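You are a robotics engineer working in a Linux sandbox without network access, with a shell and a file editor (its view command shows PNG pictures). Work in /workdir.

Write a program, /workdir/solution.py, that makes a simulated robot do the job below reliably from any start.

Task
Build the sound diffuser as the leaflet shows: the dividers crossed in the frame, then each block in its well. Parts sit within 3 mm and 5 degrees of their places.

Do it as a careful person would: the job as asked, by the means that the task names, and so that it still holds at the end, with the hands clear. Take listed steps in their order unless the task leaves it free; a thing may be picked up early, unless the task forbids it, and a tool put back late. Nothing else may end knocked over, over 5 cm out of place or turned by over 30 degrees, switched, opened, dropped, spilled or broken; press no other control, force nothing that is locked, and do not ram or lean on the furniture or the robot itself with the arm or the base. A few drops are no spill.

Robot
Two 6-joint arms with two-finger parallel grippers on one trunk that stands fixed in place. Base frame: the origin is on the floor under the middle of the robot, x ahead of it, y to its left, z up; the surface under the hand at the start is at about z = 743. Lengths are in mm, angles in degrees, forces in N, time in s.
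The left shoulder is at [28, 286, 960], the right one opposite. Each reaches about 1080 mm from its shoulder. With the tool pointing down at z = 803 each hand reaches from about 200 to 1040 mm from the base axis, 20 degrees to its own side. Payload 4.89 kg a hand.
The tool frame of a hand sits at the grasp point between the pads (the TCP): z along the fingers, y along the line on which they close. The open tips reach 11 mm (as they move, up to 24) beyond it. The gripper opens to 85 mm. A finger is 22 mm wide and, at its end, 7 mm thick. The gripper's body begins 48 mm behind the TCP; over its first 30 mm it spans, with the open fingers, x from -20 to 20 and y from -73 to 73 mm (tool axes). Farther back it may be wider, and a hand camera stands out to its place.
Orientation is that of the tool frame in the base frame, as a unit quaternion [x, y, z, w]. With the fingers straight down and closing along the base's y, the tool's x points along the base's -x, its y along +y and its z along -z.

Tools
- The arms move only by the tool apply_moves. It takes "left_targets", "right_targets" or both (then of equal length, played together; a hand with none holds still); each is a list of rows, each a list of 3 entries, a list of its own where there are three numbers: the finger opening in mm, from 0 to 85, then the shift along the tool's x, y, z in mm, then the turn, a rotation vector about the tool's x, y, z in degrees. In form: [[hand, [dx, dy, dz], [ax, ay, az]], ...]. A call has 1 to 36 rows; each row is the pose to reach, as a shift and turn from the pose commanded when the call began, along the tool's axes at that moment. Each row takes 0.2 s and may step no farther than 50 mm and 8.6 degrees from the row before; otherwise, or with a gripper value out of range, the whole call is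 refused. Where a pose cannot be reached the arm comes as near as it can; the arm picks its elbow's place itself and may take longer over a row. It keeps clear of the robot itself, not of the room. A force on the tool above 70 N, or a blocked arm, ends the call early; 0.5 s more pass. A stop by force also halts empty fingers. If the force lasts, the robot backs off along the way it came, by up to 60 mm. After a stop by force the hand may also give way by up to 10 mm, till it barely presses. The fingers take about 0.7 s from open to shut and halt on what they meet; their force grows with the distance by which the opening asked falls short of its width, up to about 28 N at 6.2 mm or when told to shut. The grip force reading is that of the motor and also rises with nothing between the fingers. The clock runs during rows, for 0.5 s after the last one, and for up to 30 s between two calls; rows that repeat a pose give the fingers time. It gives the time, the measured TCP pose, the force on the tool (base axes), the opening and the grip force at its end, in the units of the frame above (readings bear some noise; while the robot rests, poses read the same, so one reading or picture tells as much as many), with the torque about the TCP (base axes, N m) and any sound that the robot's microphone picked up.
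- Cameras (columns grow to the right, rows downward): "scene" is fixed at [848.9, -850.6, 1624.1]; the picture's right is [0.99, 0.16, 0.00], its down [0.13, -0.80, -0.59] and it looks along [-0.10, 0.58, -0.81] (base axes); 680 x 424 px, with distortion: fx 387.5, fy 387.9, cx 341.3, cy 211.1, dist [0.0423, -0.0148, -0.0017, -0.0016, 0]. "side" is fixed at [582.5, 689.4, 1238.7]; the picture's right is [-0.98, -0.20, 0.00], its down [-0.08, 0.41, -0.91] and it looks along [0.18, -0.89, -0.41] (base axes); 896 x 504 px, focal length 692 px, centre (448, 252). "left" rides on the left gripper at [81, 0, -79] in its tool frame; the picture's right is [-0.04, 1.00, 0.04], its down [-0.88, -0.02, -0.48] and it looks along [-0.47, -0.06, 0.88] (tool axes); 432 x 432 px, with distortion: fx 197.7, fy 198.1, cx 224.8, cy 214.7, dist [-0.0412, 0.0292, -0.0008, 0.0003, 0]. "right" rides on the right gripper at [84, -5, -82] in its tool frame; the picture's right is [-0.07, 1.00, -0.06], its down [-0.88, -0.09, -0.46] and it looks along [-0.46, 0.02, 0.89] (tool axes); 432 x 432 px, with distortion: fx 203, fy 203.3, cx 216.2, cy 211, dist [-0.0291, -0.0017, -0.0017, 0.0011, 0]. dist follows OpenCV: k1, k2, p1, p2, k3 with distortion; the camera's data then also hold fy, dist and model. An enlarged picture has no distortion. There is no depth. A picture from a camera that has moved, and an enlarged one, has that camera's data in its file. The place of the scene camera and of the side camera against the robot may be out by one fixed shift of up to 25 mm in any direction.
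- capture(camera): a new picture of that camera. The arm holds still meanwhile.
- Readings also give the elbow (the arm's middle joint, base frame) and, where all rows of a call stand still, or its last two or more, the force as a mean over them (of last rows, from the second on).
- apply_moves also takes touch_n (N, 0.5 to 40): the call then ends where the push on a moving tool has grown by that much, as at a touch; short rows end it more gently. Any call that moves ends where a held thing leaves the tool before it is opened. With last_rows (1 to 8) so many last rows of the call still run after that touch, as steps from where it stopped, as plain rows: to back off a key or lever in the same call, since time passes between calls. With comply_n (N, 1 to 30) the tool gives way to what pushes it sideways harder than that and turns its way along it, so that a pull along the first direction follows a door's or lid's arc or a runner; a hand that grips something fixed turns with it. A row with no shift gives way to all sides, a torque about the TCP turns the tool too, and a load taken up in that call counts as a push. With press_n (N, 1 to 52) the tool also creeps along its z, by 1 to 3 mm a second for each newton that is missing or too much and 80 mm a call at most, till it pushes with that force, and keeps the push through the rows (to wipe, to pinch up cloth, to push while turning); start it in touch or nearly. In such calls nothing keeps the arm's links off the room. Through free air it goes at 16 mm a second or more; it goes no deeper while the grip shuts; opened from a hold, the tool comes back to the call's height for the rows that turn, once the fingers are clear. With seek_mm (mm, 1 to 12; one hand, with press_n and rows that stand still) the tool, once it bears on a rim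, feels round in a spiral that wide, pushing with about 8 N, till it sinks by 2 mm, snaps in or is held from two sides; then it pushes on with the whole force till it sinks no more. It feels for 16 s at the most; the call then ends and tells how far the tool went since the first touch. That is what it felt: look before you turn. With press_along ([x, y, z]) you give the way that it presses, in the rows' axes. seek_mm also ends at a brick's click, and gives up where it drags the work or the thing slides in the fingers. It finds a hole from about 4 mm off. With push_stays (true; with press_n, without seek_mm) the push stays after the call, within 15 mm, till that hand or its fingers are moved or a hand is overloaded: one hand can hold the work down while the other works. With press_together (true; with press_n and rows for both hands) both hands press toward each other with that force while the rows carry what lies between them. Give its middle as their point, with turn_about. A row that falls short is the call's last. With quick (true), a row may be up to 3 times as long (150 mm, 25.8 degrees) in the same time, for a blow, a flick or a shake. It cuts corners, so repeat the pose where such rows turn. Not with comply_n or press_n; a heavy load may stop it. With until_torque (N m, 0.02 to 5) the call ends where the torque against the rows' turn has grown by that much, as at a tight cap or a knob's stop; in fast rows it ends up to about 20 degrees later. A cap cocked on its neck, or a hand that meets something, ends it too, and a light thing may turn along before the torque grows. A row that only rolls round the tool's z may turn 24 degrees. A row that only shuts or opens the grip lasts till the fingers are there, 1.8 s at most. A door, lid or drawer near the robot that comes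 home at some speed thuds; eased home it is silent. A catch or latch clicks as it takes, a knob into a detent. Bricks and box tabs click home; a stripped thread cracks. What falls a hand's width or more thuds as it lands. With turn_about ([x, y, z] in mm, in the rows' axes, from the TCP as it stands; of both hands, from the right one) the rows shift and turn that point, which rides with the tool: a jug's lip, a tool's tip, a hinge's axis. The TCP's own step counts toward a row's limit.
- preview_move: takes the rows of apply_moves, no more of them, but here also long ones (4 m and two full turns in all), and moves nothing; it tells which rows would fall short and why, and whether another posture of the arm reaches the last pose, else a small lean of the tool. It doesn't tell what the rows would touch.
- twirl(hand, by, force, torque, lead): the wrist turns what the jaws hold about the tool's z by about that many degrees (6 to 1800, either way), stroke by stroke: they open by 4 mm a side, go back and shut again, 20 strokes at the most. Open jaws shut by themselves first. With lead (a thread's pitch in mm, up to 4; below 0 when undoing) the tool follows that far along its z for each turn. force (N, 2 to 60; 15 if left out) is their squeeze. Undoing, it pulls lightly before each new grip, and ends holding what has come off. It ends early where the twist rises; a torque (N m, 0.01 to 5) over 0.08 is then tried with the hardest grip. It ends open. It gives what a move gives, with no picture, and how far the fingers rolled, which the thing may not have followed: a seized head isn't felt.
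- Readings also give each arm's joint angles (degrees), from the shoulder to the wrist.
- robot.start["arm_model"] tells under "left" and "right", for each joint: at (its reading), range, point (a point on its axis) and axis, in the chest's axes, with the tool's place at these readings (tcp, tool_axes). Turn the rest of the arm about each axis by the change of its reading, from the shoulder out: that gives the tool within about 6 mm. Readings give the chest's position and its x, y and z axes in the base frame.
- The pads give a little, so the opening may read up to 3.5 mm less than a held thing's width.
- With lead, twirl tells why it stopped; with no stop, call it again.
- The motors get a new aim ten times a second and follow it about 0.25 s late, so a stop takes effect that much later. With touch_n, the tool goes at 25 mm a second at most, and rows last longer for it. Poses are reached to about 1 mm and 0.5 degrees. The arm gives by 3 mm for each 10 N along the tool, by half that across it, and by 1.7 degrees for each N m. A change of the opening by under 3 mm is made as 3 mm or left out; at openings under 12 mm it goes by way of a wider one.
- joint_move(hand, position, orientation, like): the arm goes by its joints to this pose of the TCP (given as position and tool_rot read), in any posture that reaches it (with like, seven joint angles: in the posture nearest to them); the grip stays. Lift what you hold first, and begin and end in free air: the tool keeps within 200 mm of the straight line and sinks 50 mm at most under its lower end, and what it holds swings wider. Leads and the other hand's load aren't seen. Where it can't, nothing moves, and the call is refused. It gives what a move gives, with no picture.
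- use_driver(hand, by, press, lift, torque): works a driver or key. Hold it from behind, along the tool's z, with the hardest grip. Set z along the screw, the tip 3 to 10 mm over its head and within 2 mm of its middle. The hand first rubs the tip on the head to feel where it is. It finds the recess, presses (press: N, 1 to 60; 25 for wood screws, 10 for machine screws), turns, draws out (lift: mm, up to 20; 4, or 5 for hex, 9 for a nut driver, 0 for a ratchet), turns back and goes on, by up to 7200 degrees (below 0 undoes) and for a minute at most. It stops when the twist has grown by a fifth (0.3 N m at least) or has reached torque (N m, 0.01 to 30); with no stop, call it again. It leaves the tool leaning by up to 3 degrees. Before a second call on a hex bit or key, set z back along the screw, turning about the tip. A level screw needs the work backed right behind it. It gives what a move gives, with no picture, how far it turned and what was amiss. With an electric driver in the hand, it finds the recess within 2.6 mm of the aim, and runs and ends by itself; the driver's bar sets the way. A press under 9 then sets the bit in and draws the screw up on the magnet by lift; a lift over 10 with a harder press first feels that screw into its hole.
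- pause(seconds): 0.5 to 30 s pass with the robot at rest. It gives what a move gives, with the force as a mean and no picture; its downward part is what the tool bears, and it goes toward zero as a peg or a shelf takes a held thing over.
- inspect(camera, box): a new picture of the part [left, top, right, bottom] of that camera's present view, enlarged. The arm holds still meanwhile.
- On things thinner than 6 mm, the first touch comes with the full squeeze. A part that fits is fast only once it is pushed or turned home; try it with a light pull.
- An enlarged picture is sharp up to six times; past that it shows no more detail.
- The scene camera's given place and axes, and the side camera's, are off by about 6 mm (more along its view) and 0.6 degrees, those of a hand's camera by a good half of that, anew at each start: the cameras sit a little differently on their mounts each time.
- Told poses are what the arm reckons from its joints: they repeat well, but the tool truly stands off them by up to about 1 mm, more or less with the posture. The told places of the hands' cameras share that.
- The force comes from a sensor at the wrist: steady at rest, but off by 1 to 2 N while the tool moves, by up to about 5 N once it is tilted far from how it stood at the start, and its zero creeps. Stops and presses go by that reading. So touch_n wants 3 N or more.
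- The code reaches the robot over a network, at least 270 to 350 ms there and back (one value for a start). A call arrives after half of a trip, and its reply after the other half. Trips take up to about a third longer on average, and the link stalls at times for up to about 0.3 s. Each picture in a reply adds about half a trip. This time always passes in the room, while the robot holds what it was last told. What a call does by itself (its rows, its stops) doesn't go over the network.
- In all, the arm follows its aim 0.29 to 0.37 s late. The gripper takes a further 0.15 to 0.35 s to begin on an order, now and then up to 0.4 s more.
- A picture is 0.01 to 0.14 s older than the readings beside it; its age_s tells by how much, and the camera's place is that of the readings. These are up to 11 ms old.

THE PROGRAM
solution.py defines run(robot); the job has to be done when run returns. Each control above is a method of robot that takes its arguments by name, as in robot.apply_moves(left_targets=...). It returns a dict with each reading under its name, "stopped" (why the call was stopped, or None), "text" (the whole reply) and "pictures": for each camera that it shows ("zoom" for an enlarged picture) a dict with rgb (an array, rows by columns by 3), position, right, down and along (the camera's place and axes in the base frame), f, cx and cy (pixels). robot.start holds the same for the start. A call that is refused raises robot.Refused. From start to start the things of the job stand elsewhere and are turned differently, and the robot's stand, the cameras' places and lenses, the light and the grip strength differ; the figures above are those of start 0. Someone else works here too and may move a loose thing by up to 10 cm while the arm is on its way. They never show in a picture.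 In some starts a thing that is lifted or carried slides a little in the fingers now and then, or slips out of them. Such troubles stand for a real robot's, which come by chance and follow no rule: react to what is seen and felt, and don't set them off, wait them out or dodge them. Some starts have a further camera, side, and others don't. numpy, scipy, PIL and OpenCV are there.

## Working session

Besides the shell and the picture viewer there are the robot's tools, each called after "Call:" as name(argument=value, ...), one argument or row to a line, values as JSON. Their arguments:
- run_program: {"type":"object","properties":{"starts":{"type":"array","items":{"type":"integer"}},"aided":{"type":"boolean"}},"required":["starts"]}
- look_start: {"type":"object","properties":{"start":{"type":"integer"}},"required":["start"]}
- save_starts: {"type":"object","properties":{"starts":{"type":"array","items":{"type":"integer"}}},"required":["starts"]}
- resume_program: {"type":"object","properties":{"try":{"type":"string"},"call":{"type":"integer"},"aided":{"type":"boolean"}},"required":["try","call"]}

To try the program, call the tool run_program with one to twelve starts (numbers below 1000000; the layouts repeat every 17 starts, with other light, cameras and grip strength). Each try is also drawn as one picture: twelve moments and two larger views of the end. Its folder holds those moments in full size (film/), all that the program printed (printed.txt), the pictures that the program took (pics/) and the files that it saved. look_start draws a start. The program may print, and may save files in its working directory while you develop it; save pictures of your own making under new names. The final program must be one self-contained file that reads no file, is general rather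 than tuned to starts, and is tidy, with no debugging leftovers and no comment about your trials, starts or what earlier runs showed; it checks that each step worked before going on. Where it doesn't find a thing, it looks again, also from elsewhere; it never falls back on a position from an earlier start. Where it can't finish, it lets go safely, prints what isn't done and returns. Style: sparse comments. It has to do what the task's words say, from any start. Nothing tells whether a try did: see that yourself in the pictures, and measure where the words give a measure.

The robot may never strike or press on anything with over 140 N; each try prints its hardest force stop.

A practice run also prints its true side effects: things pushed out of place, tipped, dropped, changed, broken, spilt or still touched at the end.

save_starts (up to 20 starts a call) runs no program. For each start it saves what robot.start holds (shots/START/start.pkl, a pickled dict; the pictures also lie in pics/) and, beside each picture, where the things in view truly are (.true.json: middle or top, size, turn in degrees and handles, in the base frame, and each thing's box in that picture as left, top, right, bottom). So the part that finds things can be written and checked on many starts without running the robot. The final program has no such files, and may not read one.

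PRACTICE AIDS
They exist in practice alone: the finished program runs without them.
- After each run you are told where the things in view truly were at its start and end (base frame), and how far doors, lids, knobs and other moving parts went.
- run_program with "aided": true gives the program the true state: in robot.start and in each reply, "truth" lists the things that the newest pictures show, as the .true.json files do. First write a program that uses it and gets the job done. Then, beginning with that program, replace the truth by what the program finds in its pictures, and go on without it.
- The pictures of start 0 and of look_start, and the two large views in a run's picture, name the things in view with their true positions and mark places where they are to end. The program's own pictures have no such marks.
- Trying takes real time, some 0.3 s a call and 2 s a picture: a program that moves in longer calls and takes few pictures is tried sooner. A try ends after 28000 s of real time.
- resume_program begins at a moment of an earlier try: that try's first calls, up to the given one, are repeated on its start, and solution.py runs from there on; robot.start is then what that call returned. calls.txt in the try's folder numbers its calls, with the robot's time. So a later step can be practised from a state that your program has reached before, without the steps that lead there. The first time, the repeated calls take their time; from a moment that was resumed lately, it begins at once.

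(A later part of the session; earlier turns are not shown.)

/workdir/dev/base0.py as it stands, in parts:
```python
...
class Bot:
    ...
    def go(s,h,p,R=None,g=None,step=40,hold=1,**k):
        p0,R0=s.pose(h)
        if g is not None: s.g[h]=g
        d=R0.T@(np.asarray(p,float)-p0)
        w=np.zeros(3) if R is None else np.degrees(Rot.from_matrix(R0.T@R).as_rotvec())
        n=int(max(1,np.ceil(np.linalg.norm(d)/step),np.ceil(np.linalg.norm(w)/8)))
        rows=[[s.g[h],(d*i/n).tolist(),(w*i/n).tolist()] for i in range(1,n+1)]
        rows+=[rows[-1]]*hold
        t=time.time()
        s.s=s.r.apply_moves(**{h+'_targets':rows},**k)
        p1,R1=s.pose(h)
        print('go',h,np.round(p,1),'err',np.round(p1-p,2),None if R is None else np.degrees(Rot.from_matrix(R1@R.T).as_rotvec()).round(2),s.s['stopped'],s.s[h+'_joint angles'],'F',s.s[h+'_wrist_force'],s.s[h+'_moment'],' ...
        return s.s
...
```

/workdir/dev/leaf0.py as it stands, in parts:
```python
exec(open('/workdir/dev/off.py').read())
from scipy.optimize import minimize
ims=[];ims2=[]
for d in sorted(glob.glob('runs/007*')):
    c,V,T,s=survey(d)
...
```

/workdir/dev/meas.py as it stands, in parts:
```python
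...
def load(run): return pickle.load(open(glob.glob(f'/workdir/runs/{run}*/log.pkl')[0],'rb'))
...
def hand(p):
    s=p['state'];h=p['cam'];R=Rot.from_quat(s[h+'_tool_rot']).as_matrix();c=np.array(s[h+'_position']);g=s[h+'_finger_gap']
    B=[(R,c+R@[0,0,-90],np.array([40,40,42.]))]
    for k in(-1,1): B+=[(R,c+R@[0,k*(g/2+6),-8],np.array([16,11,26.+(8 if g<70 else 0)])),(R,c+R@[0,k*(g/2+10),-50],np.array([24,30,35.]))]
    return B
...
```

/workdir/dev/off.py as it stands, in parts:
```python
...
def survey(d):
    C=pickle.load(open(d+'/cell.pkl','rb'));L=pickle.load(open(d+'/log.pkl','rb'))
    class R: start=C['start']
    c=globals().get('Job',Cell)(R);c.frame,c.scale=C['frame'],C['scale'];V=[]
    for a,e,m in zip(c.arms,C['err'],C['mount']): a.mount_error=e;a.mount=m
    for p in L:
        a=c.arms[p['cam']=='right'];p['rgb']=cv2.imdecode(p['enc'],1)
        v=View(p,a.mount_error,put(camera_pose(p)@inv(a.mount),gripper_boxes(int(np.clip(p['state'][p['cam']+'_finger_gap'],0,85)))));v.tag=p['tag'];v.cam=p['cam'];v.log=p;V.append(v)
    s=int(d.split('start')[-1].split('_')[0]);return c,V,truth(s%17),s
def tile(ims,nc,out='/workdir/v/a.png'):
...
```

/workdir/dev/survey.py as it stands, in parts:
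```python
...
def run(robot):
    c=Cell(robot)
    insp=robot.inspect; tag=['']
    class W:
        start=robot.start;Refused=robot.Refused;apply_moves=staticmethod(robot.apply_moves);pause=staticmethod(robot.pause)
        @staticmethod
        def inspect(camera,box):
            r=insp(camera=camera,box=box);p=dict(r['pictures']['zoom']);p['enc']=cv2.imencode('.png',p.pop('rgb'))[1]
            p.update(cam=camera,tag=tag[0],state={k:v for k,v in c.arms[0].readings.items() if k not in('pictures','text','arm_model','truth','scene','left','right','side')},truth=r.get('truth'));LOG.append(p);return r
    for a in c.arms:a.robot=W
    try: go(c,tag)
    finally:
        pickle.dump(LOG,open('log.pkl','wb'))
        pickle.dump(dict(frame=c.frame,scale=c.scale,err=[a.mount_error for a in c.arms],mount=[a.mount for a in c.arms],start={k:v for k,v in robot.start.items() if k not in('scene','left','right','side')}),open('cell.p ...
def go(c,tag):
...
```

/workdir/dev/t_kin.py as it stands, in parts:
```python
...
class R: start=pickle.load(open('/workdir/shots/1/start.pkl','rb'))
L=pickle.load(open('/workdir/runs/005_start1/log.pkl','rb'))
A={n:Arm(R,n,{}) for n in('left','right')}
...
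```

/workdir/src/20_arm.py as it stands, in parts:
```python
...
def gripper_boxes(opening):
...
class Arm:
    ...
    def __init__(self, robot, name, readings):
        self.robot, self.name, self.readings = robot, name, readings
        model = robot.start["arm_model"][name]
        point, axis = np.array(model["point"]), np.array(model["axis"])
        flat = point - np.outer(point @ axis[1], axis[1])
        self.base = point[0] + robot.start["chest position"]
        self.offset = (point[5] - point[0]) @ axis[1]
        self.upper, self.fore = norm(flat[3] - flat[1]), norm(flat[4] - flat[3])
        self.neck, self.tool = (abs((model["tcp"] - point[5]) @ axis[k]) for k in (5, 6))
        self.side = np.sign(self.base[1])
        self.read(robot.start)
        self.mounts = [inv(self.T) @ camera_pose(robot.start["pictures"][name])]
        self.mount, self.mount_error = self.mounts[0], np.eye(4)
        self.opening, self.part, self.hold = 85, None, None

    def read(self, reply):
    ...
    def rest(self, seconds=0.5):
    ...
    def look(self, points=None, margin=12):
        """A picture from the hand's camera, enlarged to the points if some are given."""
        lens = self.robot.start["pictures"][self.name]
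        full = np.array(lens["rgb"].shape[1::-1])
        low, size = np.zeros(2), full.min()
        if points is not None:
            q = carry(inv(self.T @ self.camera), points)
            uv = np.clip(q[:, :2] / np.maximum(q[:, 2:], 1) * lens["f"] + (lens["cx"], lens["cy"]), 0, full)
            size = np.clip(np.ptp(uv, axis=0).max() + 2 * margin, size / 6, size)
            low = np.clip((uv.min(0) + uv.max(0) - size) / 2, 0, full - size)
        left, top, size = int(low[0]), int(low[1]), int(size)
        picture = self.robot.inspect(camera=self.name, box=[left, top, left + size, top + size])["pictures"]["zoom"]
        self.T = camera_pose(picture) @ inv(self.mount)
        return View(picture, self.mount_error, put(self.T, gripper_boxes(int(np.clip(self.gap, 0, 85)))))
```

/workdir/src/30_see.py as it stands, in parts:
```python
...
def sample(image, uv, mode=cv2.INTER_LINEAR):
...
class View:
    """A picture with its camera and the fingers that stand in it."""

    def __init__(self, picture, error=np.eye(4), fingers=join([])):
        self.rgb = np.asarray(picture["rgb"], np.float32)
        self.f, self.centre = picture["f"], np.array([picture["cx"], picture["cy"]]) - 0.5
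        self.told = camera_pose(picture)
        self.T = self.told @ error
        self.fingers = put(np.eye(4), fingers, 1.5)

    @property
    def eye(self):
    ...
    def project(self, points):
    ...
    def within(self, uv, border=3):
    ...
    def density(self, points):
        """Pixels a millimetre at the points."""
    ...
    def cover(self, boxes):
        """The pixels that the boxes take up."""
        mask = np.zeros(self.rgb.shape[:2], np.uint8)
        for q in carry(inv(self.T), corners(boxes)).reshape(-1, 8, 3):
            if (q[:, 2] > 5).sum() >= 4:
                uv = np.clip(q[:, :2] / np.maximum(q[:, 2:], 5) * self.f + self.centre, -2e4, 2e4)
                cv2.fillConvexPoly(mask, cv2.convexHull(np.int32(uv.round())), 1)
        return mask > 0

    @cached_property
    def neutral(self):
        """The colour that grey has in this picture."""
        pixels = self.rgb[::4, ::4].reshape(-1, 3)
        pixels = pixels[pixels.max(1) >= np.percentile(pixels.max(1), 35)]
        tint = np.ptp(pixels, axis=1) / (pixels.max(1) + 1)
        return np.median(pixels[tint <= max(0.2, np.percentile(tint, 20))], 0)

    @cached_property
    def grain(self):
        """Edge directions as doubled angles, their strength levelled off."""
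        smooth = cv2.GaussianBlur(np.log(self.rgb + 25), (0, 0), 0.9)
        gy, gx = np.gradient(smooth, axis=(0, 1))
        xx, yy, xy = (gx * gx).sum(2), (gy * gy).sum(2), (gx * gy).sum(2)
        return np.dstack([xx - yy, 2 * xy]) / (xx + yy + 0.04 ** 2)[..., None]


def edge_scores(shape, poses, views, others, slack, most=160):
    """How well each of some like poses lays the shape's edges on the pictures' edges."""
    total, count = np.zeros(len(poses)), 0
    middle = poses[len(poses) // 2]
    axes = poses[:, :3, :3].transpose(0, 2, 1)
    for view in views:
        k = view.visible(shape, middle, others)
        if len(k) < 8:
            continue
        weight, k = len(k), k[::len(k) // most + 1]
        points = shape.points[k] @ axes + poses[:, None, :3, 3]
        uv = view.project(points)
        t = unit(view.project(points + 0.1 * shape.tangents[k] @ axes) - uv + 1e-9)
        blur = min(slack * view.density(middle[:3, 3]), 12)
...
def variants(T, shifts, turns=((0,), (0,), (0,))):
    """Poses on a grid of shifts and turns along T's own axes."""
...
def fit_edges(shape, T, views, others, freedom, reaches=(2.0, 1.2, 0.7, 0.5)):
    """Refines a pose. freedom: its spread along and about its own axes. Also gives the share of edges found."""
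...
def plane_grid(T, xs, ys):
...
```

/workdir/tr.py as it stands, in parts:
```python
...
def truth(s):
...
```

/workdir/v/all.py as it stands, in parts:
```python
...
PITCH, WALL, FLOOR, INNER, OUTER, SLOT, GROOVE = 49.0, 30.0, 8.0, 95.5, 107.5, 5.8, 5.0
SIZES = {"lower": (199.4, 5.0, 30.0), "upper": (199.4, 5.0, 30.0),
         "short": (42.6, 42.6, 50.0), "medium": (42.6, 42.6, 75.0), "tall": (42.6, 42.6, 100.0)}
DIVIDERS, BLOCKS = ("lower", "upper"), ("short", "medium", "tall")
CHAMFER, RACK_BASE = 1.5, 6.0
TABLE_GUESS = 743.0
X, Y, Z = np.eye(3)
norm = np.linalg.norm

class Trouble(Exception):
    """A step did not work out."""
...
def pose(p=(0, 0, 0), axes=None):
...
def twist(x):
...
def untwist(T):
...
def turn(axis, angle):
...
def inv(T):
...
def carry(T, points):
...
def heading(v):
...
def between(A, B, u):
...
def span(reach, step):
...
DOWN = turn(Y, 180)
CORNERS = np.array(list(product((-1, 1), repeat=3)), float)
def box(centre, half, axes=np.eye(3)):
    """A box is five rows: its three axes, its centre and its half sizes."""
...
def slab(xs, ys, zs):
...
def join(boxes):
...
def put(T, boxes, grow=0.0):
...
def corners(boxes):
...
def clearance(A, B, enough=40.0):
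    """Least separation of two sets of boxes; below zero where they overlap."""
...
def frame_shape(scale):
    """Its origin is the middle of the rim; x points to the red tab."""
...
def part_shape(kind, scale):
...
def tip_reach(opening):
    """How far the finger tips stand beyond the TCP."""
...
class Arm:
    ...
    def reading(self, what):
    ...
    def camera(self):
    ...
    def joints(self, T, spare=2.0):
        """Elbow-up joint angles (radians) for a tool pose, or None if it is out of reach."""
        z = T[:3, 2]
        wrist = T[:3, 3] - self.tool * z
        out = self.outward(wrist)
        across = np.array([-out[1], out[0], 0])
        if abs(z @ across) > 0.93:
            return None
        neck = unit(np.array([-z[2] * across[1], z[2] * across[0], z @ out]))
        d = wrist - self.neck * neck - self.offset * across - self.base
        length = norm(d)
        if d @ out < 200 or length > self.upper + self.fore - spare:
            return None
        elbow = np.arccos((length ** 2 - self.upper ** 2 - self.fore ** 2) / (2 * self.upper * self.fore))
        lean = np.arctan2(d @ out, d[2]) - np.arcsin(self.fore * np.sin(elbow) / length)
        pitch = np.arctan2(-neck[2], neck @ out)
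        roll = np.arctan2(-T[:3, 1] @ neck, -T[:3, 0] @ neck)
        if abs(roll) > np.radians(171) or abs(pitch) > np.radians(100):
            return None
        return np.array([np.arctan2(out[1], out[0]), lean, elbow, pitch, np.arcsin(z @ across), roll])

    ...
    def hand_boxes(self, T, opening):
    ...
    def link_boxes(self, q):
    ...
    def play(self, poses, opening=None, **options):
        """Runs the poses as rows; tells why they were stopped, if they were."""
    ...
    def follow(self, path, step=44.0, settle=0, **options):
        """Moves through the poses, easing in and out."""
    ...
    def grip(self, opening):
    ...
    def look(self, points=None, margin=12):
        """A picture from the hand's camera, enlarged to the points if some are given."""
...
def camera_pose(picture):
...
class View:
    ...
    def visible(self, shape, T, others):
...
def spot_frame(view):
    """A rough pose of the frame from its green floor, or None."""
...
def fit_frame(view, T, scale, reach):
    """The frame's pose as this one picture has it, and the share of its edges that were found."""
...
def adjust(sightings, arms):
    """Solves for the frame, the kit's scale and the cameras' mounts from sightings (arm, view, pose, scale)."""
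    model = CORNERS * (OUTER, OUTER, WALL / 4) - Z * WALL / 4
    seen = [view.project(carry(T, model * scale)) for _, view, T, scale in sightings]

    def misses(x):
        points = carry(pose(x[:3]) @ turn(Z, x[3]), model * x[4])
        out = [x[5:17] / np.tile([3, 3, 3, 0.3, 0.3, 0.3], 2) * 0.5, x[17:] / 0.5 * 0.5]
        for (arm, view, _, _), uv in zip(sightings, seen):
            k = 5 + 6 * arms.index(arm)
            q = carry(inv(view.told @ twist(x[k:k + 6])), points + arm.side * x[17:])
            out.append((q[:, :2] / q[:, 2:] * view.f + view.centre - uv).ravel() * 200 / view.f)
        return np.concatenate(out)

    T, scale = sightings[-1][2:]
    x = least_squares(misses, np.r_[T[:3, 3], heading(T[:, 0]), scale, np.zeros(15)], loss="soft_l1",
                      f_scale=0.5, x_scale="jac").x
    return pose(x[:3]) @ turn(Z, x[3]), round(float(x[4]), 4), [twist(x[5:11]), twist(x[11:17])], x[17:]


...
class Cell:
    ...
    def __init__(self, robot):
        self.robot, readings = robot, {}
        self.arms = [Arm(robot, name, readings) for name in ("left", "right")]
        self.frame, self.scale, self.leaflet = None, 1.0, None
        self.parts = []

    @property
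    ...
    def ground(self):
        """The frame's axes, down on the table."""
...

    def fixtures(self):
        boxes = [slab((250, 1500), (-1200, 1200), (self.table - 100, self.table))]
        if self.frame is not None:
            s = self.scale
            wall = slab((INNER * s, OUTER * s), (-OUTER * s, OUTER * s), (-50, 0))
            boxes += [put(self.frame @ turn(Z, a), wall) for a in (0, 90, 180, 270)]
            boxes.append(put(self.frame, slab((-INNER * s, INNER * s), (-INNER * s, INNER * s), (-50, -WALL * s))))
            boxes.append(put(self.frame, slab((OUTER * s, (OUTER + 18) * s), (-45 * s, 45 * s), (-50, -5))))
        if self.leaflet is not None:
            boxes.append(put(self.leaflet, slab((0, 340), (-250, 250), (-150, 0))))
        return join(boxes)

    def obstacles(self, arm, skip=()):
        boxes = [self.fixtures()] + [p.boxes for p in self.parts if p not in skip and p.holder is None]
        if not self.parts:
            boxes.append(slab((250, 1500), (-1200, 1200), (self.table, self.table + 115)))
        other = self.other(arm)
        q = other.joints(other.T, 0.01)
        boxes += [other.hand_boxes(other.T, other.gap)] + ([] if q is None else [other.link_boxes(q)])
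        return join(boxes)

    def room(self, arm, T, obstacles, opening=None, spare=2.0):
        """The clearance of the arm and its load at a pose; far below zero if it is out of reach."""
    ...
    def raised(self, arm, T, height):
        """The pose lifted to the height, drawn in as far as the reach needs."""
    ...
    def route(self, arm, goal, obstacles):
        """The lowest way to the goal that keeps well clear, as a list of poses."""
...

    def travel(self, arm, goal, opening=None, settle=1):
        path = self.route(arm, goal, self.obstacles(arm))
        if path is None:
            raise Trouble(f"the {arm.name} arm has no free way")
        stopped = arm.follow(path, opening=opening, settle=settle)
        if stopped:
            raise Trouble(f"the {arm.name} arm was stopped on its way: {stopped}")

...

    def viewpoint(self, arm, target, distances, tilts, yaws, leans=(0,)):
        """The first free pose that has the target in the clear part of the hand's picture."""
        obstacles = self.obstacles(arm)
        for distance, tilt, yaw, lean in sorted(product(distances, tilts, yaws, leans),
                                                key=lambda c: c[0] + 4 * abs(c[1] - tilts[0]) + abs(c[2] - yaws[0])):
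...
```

View /workdir/v/a.png

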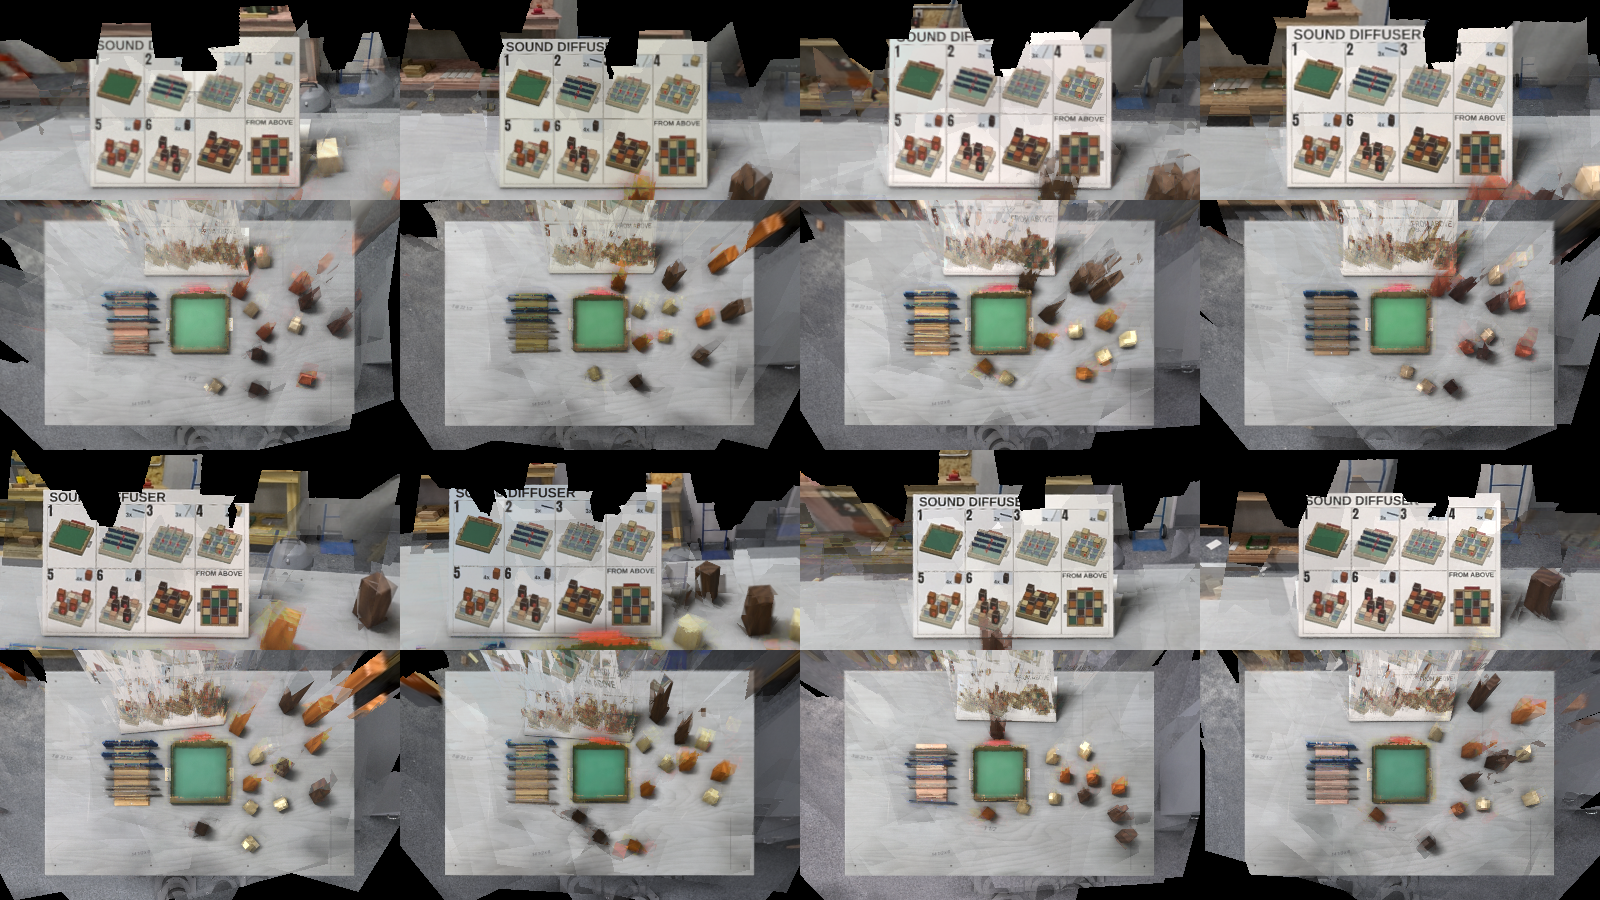

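```bash
cd /workdir; python3 - <<'E'
s=open('src/30_see.py').read()
s=s.replace("def __init__(self, picture, error=np.eye(4), fingers=join([])):","def __init__(self, picture, error=np.eye(4), fingers=join([]), neutral=None):")
s=s.replace("        self.fingers = put(np.eye(4), fingers, 1.5)\n","        self.fingers = put(np.eye(4), fingers, 1.5)\n        self.neutral = self.grey() if neutral is None else neutral\n")
s=s.replace('''    @cached_property
    def neutral(self):''','''    def grey(self):''')
s=s.replace('''    @cached_property
    def grain(self):''','''    @cached_property
    def tints(self):
        """Red over green, green over blue and brightness, as logarithms against grey."""
        r, g, b = np.moveaxis(np.log((cv2.GaussianBlur(self.rgb, (0, 0), 0.7) + 8) / (self.neutral + 8)), -1, 0)
        return np.float32([r - g, g - b, g])

    def likeness(self, kind):
        """How much each pixel looks like a part of this kind, from 0 to 1."""
        red, yellow, light = self.tints

        def above(x, level, width=0.04):
            return np.clip((x - level) / width + 0.5, 0, 1)

        if kind == "lower":
            return above(-red - yellow, 0.2, 0.1) * above(-yellow, 0.08)
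        if kind == "upper":
            return above(0.2, abs(red) + abs(yellow), 0.1) * np.clip(0.5 + 0.6 * light, 0, 1)
        orange = above(red + 0.08 * np.clip(light, -1.2, 0), 0.25, 0.08)
        if kind == "medium":
            return orange
        if kind == "short":
            return above(yellow, 0.08) * above(yellow - red, 0.0) * above(red, -0.07) * above(light, -0.9, 0.3) * (1 - orange)
        return above(red, 0.06) * above(red - yellow, -0.08) * above(-light, 0.1, 0.2) * (1 - orange)

    @cached_property
    def blind(self):
        return self.cover(self.fingers)

    @cached_property
    def grain(self):''')
open('src/30_see.py','w').write(s)
s=open('src/20_arm.py').read()
s=s.replace("return View(picture, self.mount_error, put(self.T, gripper_boxes(int(np.clip(self.gap, 0, 85)))))","fingers = put(self.T, gripper_boxes(int(np.clip(self.gap + 1, 0, 85))))\n        return View(picture, self.mount_error, fingers, self.neutral)")
s=s.replace("self.mount, self.mount_error = self.mounts[0], np.eye(4)","self.mount, self.mount_error, self.neutral = self.mounts[0], np.eye(4), None")
open('src/20_arm.py','w').write(s)
s=open('dev/off.py').read()
s=s.replace("    s=int(d.split","    for a in c.arms:\n        a.neutral=np.median([v.neutral for v in V if v.cam==a.name and v.tag=='cal'],0)\n        for v in V:\n            if v.cam==a.name:v.neutral=a.neutral\n    s=int(d.split")
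open('dev/off.py','w').write(s)
E
cat > src/40_find.py <<'E'
# ---------------------------------------------------------------- finding things

class Part:
    def __init__(self, kind, T, scale):
        self.kind, self.T = kind, T
        self.shape, self.half = part_shape(kind, scale), np.array(SIZES[kind]) * scale / 2
        self.block = box((0, 0, 0), self.half)
        self.holder, self.seat = None, None

    @property
    def boxes(self):
        return put(self.T, self.block)

    @property
    def upright(self):
        return self.T[2, 2] > 0.97


def mosaic(views, images, masks, points):
    """The mean of the images at the points, leaving out what the masks hide, and how many views saw each."""
    total, weights, count = 0, 1e-6, 0
    for view, image, mask in zip(views, images, masks):
        uv = view.project(points)
        seen = view.within(uv) & (sample(np.uint8(mask), uv, cv2.INTER_NEAREST) == 0)
        weight = np.float32(seen * np.minimum(view.density(points), 1.5))[(...,) + (None,) * (image.ndim - 2)]
        total, weights, count = total + weight * sample(image, uv), weights + weight, count + seen
    return total / weights, count


def rectangles(image, length, width, angles, rim, most):
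    """The best places (score, column, row, angle) of a rectangle that is brighter than all around it."""
    rows, columns = image.shape
    size = int(np.hypot(rows, columns)) + 1
    best, best_angle = np.full(image.shape, -1, np.float32), np.zeros(image.shape)

    def mean(turned, w, h):
        return cv2.blur(turned, (max(int(w), 1) | 1, max(int(h), 1) | 1))

    for angle in angles:
        M = cv2.getRotationMatrix2D((columns / 2, rows / 2), angle, 1)
        M[:, 2] += (size - columns) / 2, (size - rows) / 2
        turned = cv2.warpAffine(image, M, (size, size), borderMode=cv2.BORDER_REPLICATE)
        sides = [np.roll(mean(turned, length, rim), s * int((width + rim) / 2 + 1.5), 0) for s in (-1, 1)]
        ends = [np.roll(mean(turned, rim, width), s * int((length + rim) / 2 + 1.5), 1) for s in (-1, 1)]
        around = (length * (0.25 * sum(sides) + 0.5 * np.maximum(*sides)) + width * 0.5 * sum(ends)) / (length + width)
        score = cv2.warpAffine(mean(turned, length - 1, width - 1) - around, M, (columns, rows),
                               flags=cv2.INTER_LINEAR | cv2.WARP_INVERSE_MAP)
        best_angle[score > best] = angle
        best = np.maximum(best, score)
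    found = []
    for _ in range(most):
        _, score, _, (u, v) = cv2.minMaxLoc(best)
        found.append((score, u, v, best_angle[v, u]))
        taken = cv2.boxPoints(((u, v), (1.7 * length, max(1.7 * width, 3 * rim + width)), best_angle[v, u]))
        cv2.fillConvexPoly(best, np.int32(taken), -1)
    return found


def settle(part, T, views, others, reach=6.0):
    """Fits a part that rests on a face, near the pose T. Gives the pose and the share of its edges found."""
    up = int(abs(T[2, :3]).argmax())
    slim = part.kind in DIVIDERS
    shifts = [span(reach, 1.5) if k != up else (0,) for k in range(3)]
    turns = [(0,) if k != up else span(reach / 4, 0.75) if slim else span(reach * 1.5, 3) for k in range(3)]
    if slim and up == 2:
        others = join([others, put(T, slab((-80, 80), (-12, 12), (-30, 2)))])
        shifts[0] = span(reach * 2, 1.5)
    poses = variants(T, shifts, turns)
    T = poses[edge_scores(part.shape, poses, views, others, 0.7).argmax()]
    freedom = [1.5 if k == up else 5 for k in range(3)] + [5 if k == up else 0.02 for k in range(3)]
    return fit_edges(part.shape, T, views, others, freedom)


def seek(part, rest, views, others, area, step, most):
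    """Poses of parts of this kind that rest like the pose rest, within the area (xs, ys) of the base frame."""
    up = int(abs(rest[2, :3]).argmax())
    length, width = 2 * (abs(rest[:2, :3]) @ part.half)
    xs, ys = (np.arange(low, high, step) for low, high in area)
    grid = plane_grid(pose(Z * (rest[2, 3] + part.half[up])), xs, ys)
    images = [view.likeness(part.kind) for view in views]
    if part.kind == "lower":
        images = [image * np.clip(1 + 0.5 * view.tints[2], 0.2, 1) for image, view in zip(images, views)]
    image, _ = mosaic(views, images, [view.blind | view.cover(others) for view in views], grid)
    angles = np.arange(0, 180, 1.5) if part.kind in DIVIDERS else np.arange(0, 90 if up == 2 else 180, 10.0)
    found = rectangles(image, length / step, width / step, angles, max(2, 4 / step), most)
    return [(score, pose((xs[u], ys[v], 0)) @ turn(Z, angle) @ rest) for score, u, v, angle in found]


def find_leaflet(ground, views):
    """The leaflet's plane (x up its slope, y to the left): where the views agree on what is printed."""
    greys = [cv2.GaussianBlur(view.rgb.mean(2), (0, 0), 1.5) for view in views]

    def plane(x):
        return ground @ pose((x[0], 0, 0)) @ turn(Z, x[1]) @ turn(Y, -x[2])

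    def discord(x):
        grid = plane_grid(plane(x), np.arange(20, 260, 4.0), np.arange(-150, 150, 4.0))
        values, seen = [], []
        for view, grey in zip(views, greys):
            uv = view.project(grid)
            ok = view.within(uv) & (sample(np.uint8(view.blind), uv, cv2.INTER_NEAREST) == 0)
            if ok.mean() > 0.3:
                value = sample(grey, uv)
                values.append((value - value[ok].mean()) / (value[ok].std() + 1))
                seen.append(ok)
        if len(values) < 2:
            return np.inf
        values, seen = np.array(values), np.array(seen)
        mean = (values * seen).sum(0) / np.maximum(seen.sum(0), 1)
        return (abs(values - mean) * seen).sum() / max((seen.sum(0) - 1).clip(0).sum(), 1)

    x = np.array(min(product(range(120, 300, 10), range(-15, 16, 5), (60,)), key=discord), float)
    for k in (1, 1, 0.5, 0.25):
        x = min((x + k * np.array(d) for d in product((-4, 0, 4), (-2, 0, 2), (-1, 0, 1))), key=discord)
    return plane(x)


PRINTS = {None: (-0.35, 0.2, -0.8), "short": (0.1, 0.3, -0.3), "medium": (0.55, 0.35, -0.9), "tall": (0.2, 0.1, -1.1)}


def read_plan(plane, views, others, xs, ys):
    """Finds the view from above on the leaflet. Gives its middle, its size and, if clear, the kind in each well."""
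    step = xs[1] - xs[0]
    masks = [view.blind | view.cover(others) for view in views]
    image, count = mosaic(views, [np.dstack(view.tints) for view in views], masks, plane_grid(plane, xs, ys))
    pale = (count > 0) & (abs(image[..., :2]).sum(2) < 0.2)
    if pale.sum() < 100:
        return None, None, None
    image -= np.median(image[pale & (image[..., 2] >= np.percentile(image[pale][:, 2], 70))], 0)
    ink = np.clip((abs(image[..., :2]).sum(2) - 0.12) / 0.1, 0, 1)
    ink = np.float32(np.where(count > 0, cv2.morphologyEx(ink, cv2.MORPH_CLOSE, np.ones((int(5 / step) | 1,) * 2)), 0.5))
    found = sorted(((*hit, size) for size in np.arange(64, 94, 1.5)
                    for hit in rectangles(ink, size / step, size / step, (0,), 4 / step, 3)), reverse=True)
    kinds = [kind for kind in PRINTS for _ in range(4)]
    for _, u, v, _, size in found[:30]:
        pitch = size / step * PITCH / (2 * OUTER)
        middles = (u, v) + pitch * (np.array(list(product(range(4), repeat=2))) - 1.5)
        uv = middles[:, None] + pitch * np.array(list(product(span(0.2, 0.1), repeat=2)))
        patches = sample(image, uv)
        colours = np.median(patches, 1)
        cost = norm((colours[:, None] - [PRINTS[kind] for kind in kinds]) * (1, 0.6, 0.5), axis=2) ** 2
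        chosen = linear_sum_assignment(cost)[1] // 4
        means = np.array([colours[chosen == k].mean(0) for k in range(4)])
        nearest = norm((patches[:, :, None] - means) * (1, 0.6, 0.5), axis=3).argmin(2)
        typical = norm((means - list(PRINTS.values())) * (1, 0.6, 0.5), axis=1).max() < 0.33
        if typical and (nearest == chosen[:, None]).mean(1).min() > 0.85 and sample(np.float32(count), uv).mean(1).min() > 0.9:
            plan = {well: list(PRINTS)[k] for well, k in zip(product(range(4), repeat=2), chosen)}
            return np.array([xs[u], ys[v], 0]), size, plan
    return np.array([xs[found[0][1]], ys[found[0][2]], 0]), found[0][4], None


E
cat > dev/t_find.py <<'E'
exec(open('/workdir/dev/off.py').read())
for d in sorted(glob.glob('runs/007*')):
    c,V,T,s=survey(d);t0=time.time()
    pl=find_leaflet(c.ground,[v for v in V if v.tag=='cal']);c.leaflet=pl
    print(s,'leaf',untwist(inv(c.ground)@pl@turn(Y,60))[[0,4,5]],'%.1fs'%(time.time()-t0),end=' ')
    m,size,plan=read_plan(pl,[v for v in V if v.tag in('cal','survey')],join([]),np.arange(0,300,1.5),np.arange(-400,400,1.5))
    f=lambda plan:plan and ''.join((plan[w] or '.')[0] for w in sorted(plan));print(m,size,f(plan),end=' ')
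    m,size,plan=read_plan(pl,[v for v in V if v.tag=='leaf' and v.cam=='right'][1:],join([]),m[0]+span(70,.5),m[1]+span(70,.5));print(m,size,f(plan),'%.1fs'%(time.time()-t0))
    W=size*5.55;oth=join([put(pl,slab((0,.71*W),(m[1]-.135*W,m[1]+.865*W),(-3,0))),put(c.frame,slab((-OUTER*c.scale,(OUTER+18)*c.scale),(-OUTER*c.scale,OUTER*c.scale),(-40,0)))])
    out=[]
    for k in SIZES:
        p=Part(k,None,c.scale);t0=time.time()
        vs=[v for v in V if v.tag in(('cal','survey') if k in BLOCKS else ('rack','survey','cal'))]
        if k in BLOCKS: cen,r=c.ground[:2,3],np.array([450,650])
        else: cen,r=carry(c.ground,np.array([0,270,0.]))[:2],np.array([220,220]);vs=sorted(vs,key=lambda v:norm(v.eye[:2]-cen))[:4]
        C=seek(p,pose(Z*(c.table+p.half[2]+(6*c.scale if k in DIVIDERS else 0))),vs,oth,np.c_[cen-r,cen+r],3. if k in BLOCKS else 1.5,7 if k in BLOCKS else 5)
        line=''
        for sc,P in C:
            near=sorted([v for v in vs if v.within(v.project(P[:3,3]),10)],key=lambda v:norm(v.eye-P[:3,3]))[:5]
            P,q=settle(p,P,near,oth)
            e=min(((norm(P[:2,3]-t['centre'][:2]),t) for t in T if k in t['name']),key=lambda x:x[0]);m_=90 if k in BLOCKS else 180
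            line+=' | %.2f %.2f '%(sc,q)+('e%.1f %.1f'%(e[0],(heading(P[:,0])-e[1]['yaw']+m_/2)%m_-m_/2) if e[0]<15 else '?')
            out.append((k,sc,q,P))
        print('  ',k[:3],line,'%.1fs'%(time.time()-t0))
E
python3 dev/t_find.py
```

```text
13 leaf [198.    -2.75  -0.5 ] 0.7s [  64.5 -140.5    0. ] 79.0 None [  61.  -139.5    0. ] 79.0 tsm..mtsst.mm.st 1.3s
   low  | 0.59 0.83 e0.6 0.3 | 0.51 0.90 e0.9 0.3 | 0.46 0.82 e0.4 0.3 | 0.16 0.21 ? | 0.13 0.30 ? 1.0s
   upp  | 0.51 0.72 e0.4 -0.2 | 0.50 0.90 e0.2 0.3 | 0.36 0.96 e0.7 0.1 | 0.15 0.02 ? | 0.13 0.35 ? 0.9s
   sho  | 0.61 0.74 e0.2 -0.1 | 0.53 0.78 e0.7 0.4 | 0.49 0.72 e0.9 1.4 | 0.49 0.73 e0.1 0.9 | 0.27 0.36 ? | 0.20 0.34 ? | 0.18 0.29 ? 0.9s
   med  | 0.78 0.76 e1.1 -0.1 | 0.61 0.83 e1.1 1.0 | 0.54 0.77 e0.6 0.3 | 0.53 0.83 e1.3 -0.4 | 0.32 0.40 ? | 0.27 0.40 ? | 0.22 0.38 ? 0.7s
   tal  | 0.63 0.78 e0.3 -0.7 | 0.62 0.38 ? | 0.61 0.84 e1.0 -1.2 | 0.58 0.82 ? | 0.55 0.37 ? | 0.52 0.40 ? | 0.50 0.78 ? 0.6s
14 leaf [206.    -2.75   1.5 ] 0.6s [  60.  -158.5    0. ] 79.0 tsm..mtsst.mm.st [  58. -157.    0.] 82.0 tsm..mtsst.mm.st 1.2s
   low  | 0.60 0.94 e0.1 0.2 | 0.58 0.91 e0.6 -0.2 | 0.57 0.94 e0.8 -0.1 | 0.13 0.37 ? | 0.12 0.44 ? 0.9s
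   upp  | 0.47 0.98 e0.4 0.1 | 0.45 0.97 e0.8 -0.1 | 0.29 0.95 e0.1 -0.2 | 0.15 0.06 ? | 0.12 0.42 ? 0.9s
   sho  | 0.84 0.69 ? | 0.58 0.78 e0.8 0.6 | 0.57 0.75 e0.4 0.1 | 0.57 0.64 ? | 0.52 0.79 e1.2 0.0 | 0.50 0.76 e0.2 1.1 | 0.34 0.43 ? 0.8s
   med  | 0.69 0.80 e0.3 0.3 | 0.52 0.84 e1.0 0.3 | 0.49 0.86 e0.6 0.0 | 0.49 0.46 e2.9 13.7 | 0.33 0.32 ? | 0.18 0.15 ? | 0.17 0.40 ? 0.7s
   tal  | 0.65 0.79 e0.9 0.2 | 0.64 0.73 ? | 0.54 0.63 ? | 0.54 0.82 e0.9 0.3 | 0.50 0.81 ? | 0.47 0.37 ? | 0.47 0.26 ? 0.6s
16 leaf [184.    1.5  -1. ] 0.7s [223.5 162.5   0. ] 73.0 None None None None 1.1sTraceback (most recent call last):
  File "/workdir/dev/t_find.py", line 9, in <module>
    W=size*5.55;oth=join([put(pl,slab((0,.71*W),(m[1]-.135*W,m[1]+.865*W),(-3,0))),put(c.frame,slab((-OUTER*c.scale,(OUTER+18)*c.scale),(-OUTER*c.scale,OUTER*c.scale),(-40,0)))])
      ~~~~^~~~~
TypeError: unsupported operand type(s) for *: 'NoneType' and 'float'
```

```bash
cd /workdir; python3 - <<'E'
s=open('src/40_find.py').read()
a=s.index("def seek(");b=s.index("def find_leaflet")
s=s[:a]+'''def seek(part, ground, rest, views, others, area, most):
    """Likely poses of parts of this kind within the area (xs, ys) of the ground; rest is their pose at its origin."""
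    up = int(abs(rest[2, :3]).argmax())
    length, width = 2 * (abs(rest[:2, :3]) @ part.half)
    step = 1.5 if width < 10 else 3.0
    xs, ys = (np.arange(low, high, step) for low, high in area)
    grid = plane_grid(ground @ pose(Z * (rest[2, 3] + part.half[up])), xs, ys)
    images = [view.likeness(part.kind) for view in views]
    if part.kind == "lower":
        images = [image * np.clip(1 + 0.5 * view.tints[2], 0.2, 1) for image, view in zip(images, views)]
    image, count = mosaic(views, images, [view.blind | view.cover(others) for view in views], grid)
    image[count == 0] = np.median(image[count > 0]) if count.any() else 0
    angles = np.arange(0, 180, 1.5) if part.kind in DIVIDERS else np.arange(0, 90 if up == 2 else 180, 10.0)
    found = rectangles(image, length / step, width / step, angles, max(2, 4 / step), most)
    return [ground @ pose((xs[u], ys[v], 0)) @ turn(Z, angle) @ rest for score, u, v, angle in found
            if score > (0.05 if part.kind == "upper" else 0.15)]


'''+s[b:]
s=s.replace('''    shifts = [span(reach, 1.5) if k != up else (0,) for k in range(3)]
    turns = [(0,) if k != up else span(reach / 4, 0.75) if slim else span(reach * 1.5, 3) for k in range(3)]''','''    shifts = [span(reach, 1.5) if k != up else (0,) for k in range(3)]
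    turns = [(0,) if k != up else span(reach / 4, 0.75) if slim else span(reach * 3, 3) for k in range(3)]''')
s=s.replace('''    image, count = mosaic(views, [np.dstack(view.tints) for view in views], masks, plane_grid(plane, xs, ys))
''','''    image, count = mosaic(views, [np.dstack(view.tints) for view in views], masks, plane_grid(plane, xs, ys))
''')
open('src/40_find.py','w').write(s)

s=open('src/50_cell.py').read()
s=s.replace('''        self.frame, self.scale, self.leaflet = None, 1.0, None
        self.parts = []
''','''        self.frame, self.scale = None, 1.0
        self.leaflet, self.rack = join([]), join([])
        self.parts, self.plan = [], None
''')
a=s.index("    def fixtures(self):");b=s.index("    def obstacles(")
s=s[:a]+'''    def fixtures(self):
        boxes = [slab((250, 1500), (-1200, 1200), (self.table - 100, self.table)), self.leaflet, self.rack]
        if self.frame is not None:
            inner, outer, s = INNER * self.scale, OUTER * self.scale, self.scale
            wall = slab((inner, outer), (-outer, outer), (-50, 0))
            boxes += [put(self.frame @ turn(Z, a), wall) for a in (0, 90, 180, 270)]
            boxes.append(put(self.frame, slab((-inner, inner), (-inner, inner), (-50, -WALL * s))))
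            boxes.append(put(self.frame, slab((outer, outer + 16 * s), (-45 * s, 45 * s), (-50, -3))))
            boxes += [put(self.ground, slab((-250, 700), (k * 720, k * 900), (0, 700))) for k in (-1, 1)]
        return join(boxes)

    def screens(self, *skip):
        """What can hide a part from a camera."""
        boxes = [self.leaflet, put(self.frame, frame_shape(self.scale).boxes)]
        return join(boxes + [put(p.T, p.block, 0.5) for p in self.parts if p not in skip and p.T is not None])

'''+s[b:]
s=s.replace("if p not in skip and p.holder is None]","if p not in skip and p.resting]")
s=s.replace('''        boxes += [other.hand_boxes(other.T, other.gap)] + ([] if q is None else [other.link_boxes(q)])
''','''        if other not in skip:
            boxes += [other.hand_boxes(other.T, other.gap)] + ([] if q is None else [other.link_boxes(q)])
            if other.part is not None:
                boxes.append(put(other.T @ other.hold, other.part.block))
''')
s=s.replace('''        obstacles = self.obstacles(arm)
        for distance''','''        obstacles = self.obstacles(arm, [self.other(arm)])
        for distance''')
a=s.index("    def travel(");b=s.index("    def viewpoint(")
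s=s[:a]+'''    def travel(self, arm, goal, opening=None, settle=1, alone=True):
        if alone:
            self.park(self.other(arm))
        path = self.route(arm, goal, self.obstacles(arm))
        if path is None:
            raise Trouble(f"the {arm.name} arm has no free way")
        stopped = arm.follow(path, opening=opening, settle=settle)
        if stopped:
            raise Trouble(f"the {arm.name} arm was stopped on its way: {stopped}")
        if norm(untwist(inv(goal) @ arm.T)) > 2: note("short", untwist(inv(goal) @ arm.T), arm.readings["text"][-300:])  #dbg

    def park(self, arm):
        goal = pose(arm.base + (400, arm.side * 30, 90)) @ DOWN
        if norm(arm.T[:3, 3] - goal[:3, 3]) > 20:
            self.travel(arm, goal @ turn(Z, -np.clip(heading(-arm.T[:, 0]), -90, 90)), settle=0, alone=False)

'''+s[b:]
s=s.rstrip()+'''

    def glance(self, arm, target, distances, tilts, yaws=(0,), points=None):
        """Takes a picture of the target from a free viewpoint; gives a list of no or one view."""
        goal = self.viewpoint(arm, target, distances, tilts, yaws)
        if goal is None:
            return []
        self.travel(arm, goal, 85)
        return [arm.look(points)]

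    def nearest_arms(self, p):
        return sorted(self.arms, key=lambda arm: norm(arm.base - p[:3]))

    # ------------------------------------------------------------ survey

    def find_frame(self):
        def views():
            for arm in self.arms:
                yield arm.look()
            for tilt, y in product((20, 5), (0, -280, 280)):
                target = np.array([780, y, self.table])
                yield from self.glance(self.nearest_arms(target)[0], target, (480, 540), (tilt, tilt + 10))

        for view in views():
            rough = spot_frame(view)
            if rough is not None and fit_frame(view, rough, 1.0, 21)[1] > 0.55:
                self.frame = rough
                self.leaflet = put(self.ground @ pose((130, 0, 0)) @ turn(Y, -60), slab((0, 340), (-350, 350), (-150, 0)))
                return
        raise Trouble("the frame was not found")

    def calibrate(self):
        """Sees the frame from many sides, which also tells how the cameras sit. Gives views of all around it."""
        sightings, taken, fronts = [], [], []
        for arm in self.nearest_arms(self.frame[:, 3]):
            shots = [(0, 270, 0, 0), (70, 520, 35, 0), (0, 260, 30, 0), (0, 250, 0, -80), (0, 250, 0, 80),
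                     (0, 330, 15, 40), (0, 330, 15, -40), (0, 400, 20, 0)]
            mine, good = [], 0
            for ahead, distance, tilt, yaw in shots:
                if good >= 5:
                    break
                points = None if ahead else carry(self.frame, CORNERS * (135, 135, 0))
                for view in self.glance(arm, carry(self.frame, ahead * (X + Z / 2)), distance + np.array([0, 40, 80, 130]),
                                        tilt + np.arange(0, 41, 10), (yaw * arm.side,), points):
                    arm.rest()
                    arm.mounts.append(inv(arm.T) @ view.told)
                    mine.append(view)
                    fronts += [view] if ahead else []
                    rough = spot_frame(view) if len(sightings) < 3 else None
                    T, share = fit_frame(view, self.frame if rough is None else rough, self.scale, 21)
                    note("cal", arm.name, round(share, 2))  #dbg
                    if share > 0.65:
                        good += 1
                        sightings.append((arm, view, T, self.scale))
                        if len(sightings) > 1:
                            self.frame, self.scale, errors = adjust(sightings, self.arms)
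                            for each, error in zip(self.arms, errors):
                                each.mount_error = error
            if good < 3:
                raise Trouble(f"the {arm.name} camera does not make out the frame")
            arm.mount = arm.mount @ twist(np.mean([untwist(inv(arm.mount) @ T) for T in arm.mounts], 0))
            arm.neutral = np.median([view.neutral for view in mine], 0)
            for x, y, yaw in ((-220, 130, 0), (-150, 400, 0), (130, 400, 0), (30, 270, -60)):
                target = carry(self.ground, np.array([x, y * arm.side, 30]))
                mine += self.glance(arm, target, (360, 420), (-10, 0, 10, 20, 30), (yaw * arm.side, 0))
            taken += [(arm, view) for view in mine]
        for arm, view in taken:
            view.T, view.neutral = view.told @ arm.mount_error, arm.neutral
        note("frame", untwist(self.frame), self.scale, self.table, *[untwist(a.mount_error) for a in self.arms])  #dbg
        return [view for _, view in taken], fronts

    def read_leaflet(self, views, fronts):
        """Finds the leaflet and the parts, then reads which block goes into which well."""
        plane = find_leaflet(self.ground, fronts + views[:0] if len(fronts) > 1 else views)
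        self.leaflet = put(plane, slab((0, 330), (-300, 350), (-3, 0)))
        note("leaflet", untwist(inv(self.ground) @ plane @ turn(Y, 60)))  #dbg
        middle, size, reach = np.array([70.0, -130, 0]), 80, np.array([80, 170, 0])
        for tilt, yaw in ((25, 0), (10, 0), (30, 25), (30, -25), (5, 20), (45, 0)):
            target = carry(plane, middle)
            arm = self.nearest_arms(target)[abs(yaw) == 25]
            close = self.glance(arm, target, (330, 380, 440, 520), (tilt, tilt + 10, tilt + 20), (yaw,),
                                carry(plane, middle + CORNERS * reach))
            found, size, plan = read_plan(plane, close or views, middle, reach + 30, 1.0)
            if close and found is not None:
                found, size, plan = read_plan(plane, [arm.look(carry(plane, found + CORNERS * (60, 60, 0)))], found, (65, 65), 0.5)
            note("plan", found, size, plan and "".join((plan[w] or ".")[0] for w in sorted(plan)))  #dbg
            if plan is not None:
                self.plan, width = plan, 5.5 * size
                self.leaflet = put(plane, slab((0, 0.72 * width), found[1] + width * np.array([-0.14, 0.87]), (-6, 0)))
                foot = plane @ turn(Y, 60) @ pose((0, found[1] + 0.365 * width, 0))
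                self.leaflet = join([self.leaflet, put(foot, slab((0, 0.4 * width), (-width / 2, width / 2), (-5, 4)))])
                return
            middle, reach = np.array([120.0, -50, 0]), np.array([150, 300, 0])
        raise Trouble("the leaflet's plan could not be read")

    def sight(self, part, T, views, reach=6.0):
        """Fits a resting part in the nearest of the views that have it."""
        p = T[:3, 3]
        views = sorted((view for view in views if view.within(view.project(p), 8)), key=lambda view: -view.density(p))
        return settle(part, T, views[:5], self.screens(part), reach)

    def circle(self, p, radius, turned=0.0):
        """Three close views of a spot."""
        arm, views = self.nearest_arms(p)[0], []
        points = p + CORNERS * (radius, radius, 40)
        for tilt, yaw in ((0, -60), (-20, 0), (0, 60)):
            views += self.glance(arm, p, np.arange(4) * 50 + max(270, 2 * radius), tilt + np.arange(0, 61, 10),
                                 (yaw + turned,), points)
        return views

    def gather(self, kind, views, area):
        """Adds the upright parts of a kind that the views show. Gives the spots where it was not sure."""
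        part, unsure = Part(kind, None, self.scale), []
        rest = pose(Z * (part.half[2] + (RACK_BASE * self.scale if kind in DIVIDERS else 0)))
        fits = [self.sight(part, T, views) for T in seek(part, self.ground, rest, views, self.screens(), area, 7)]
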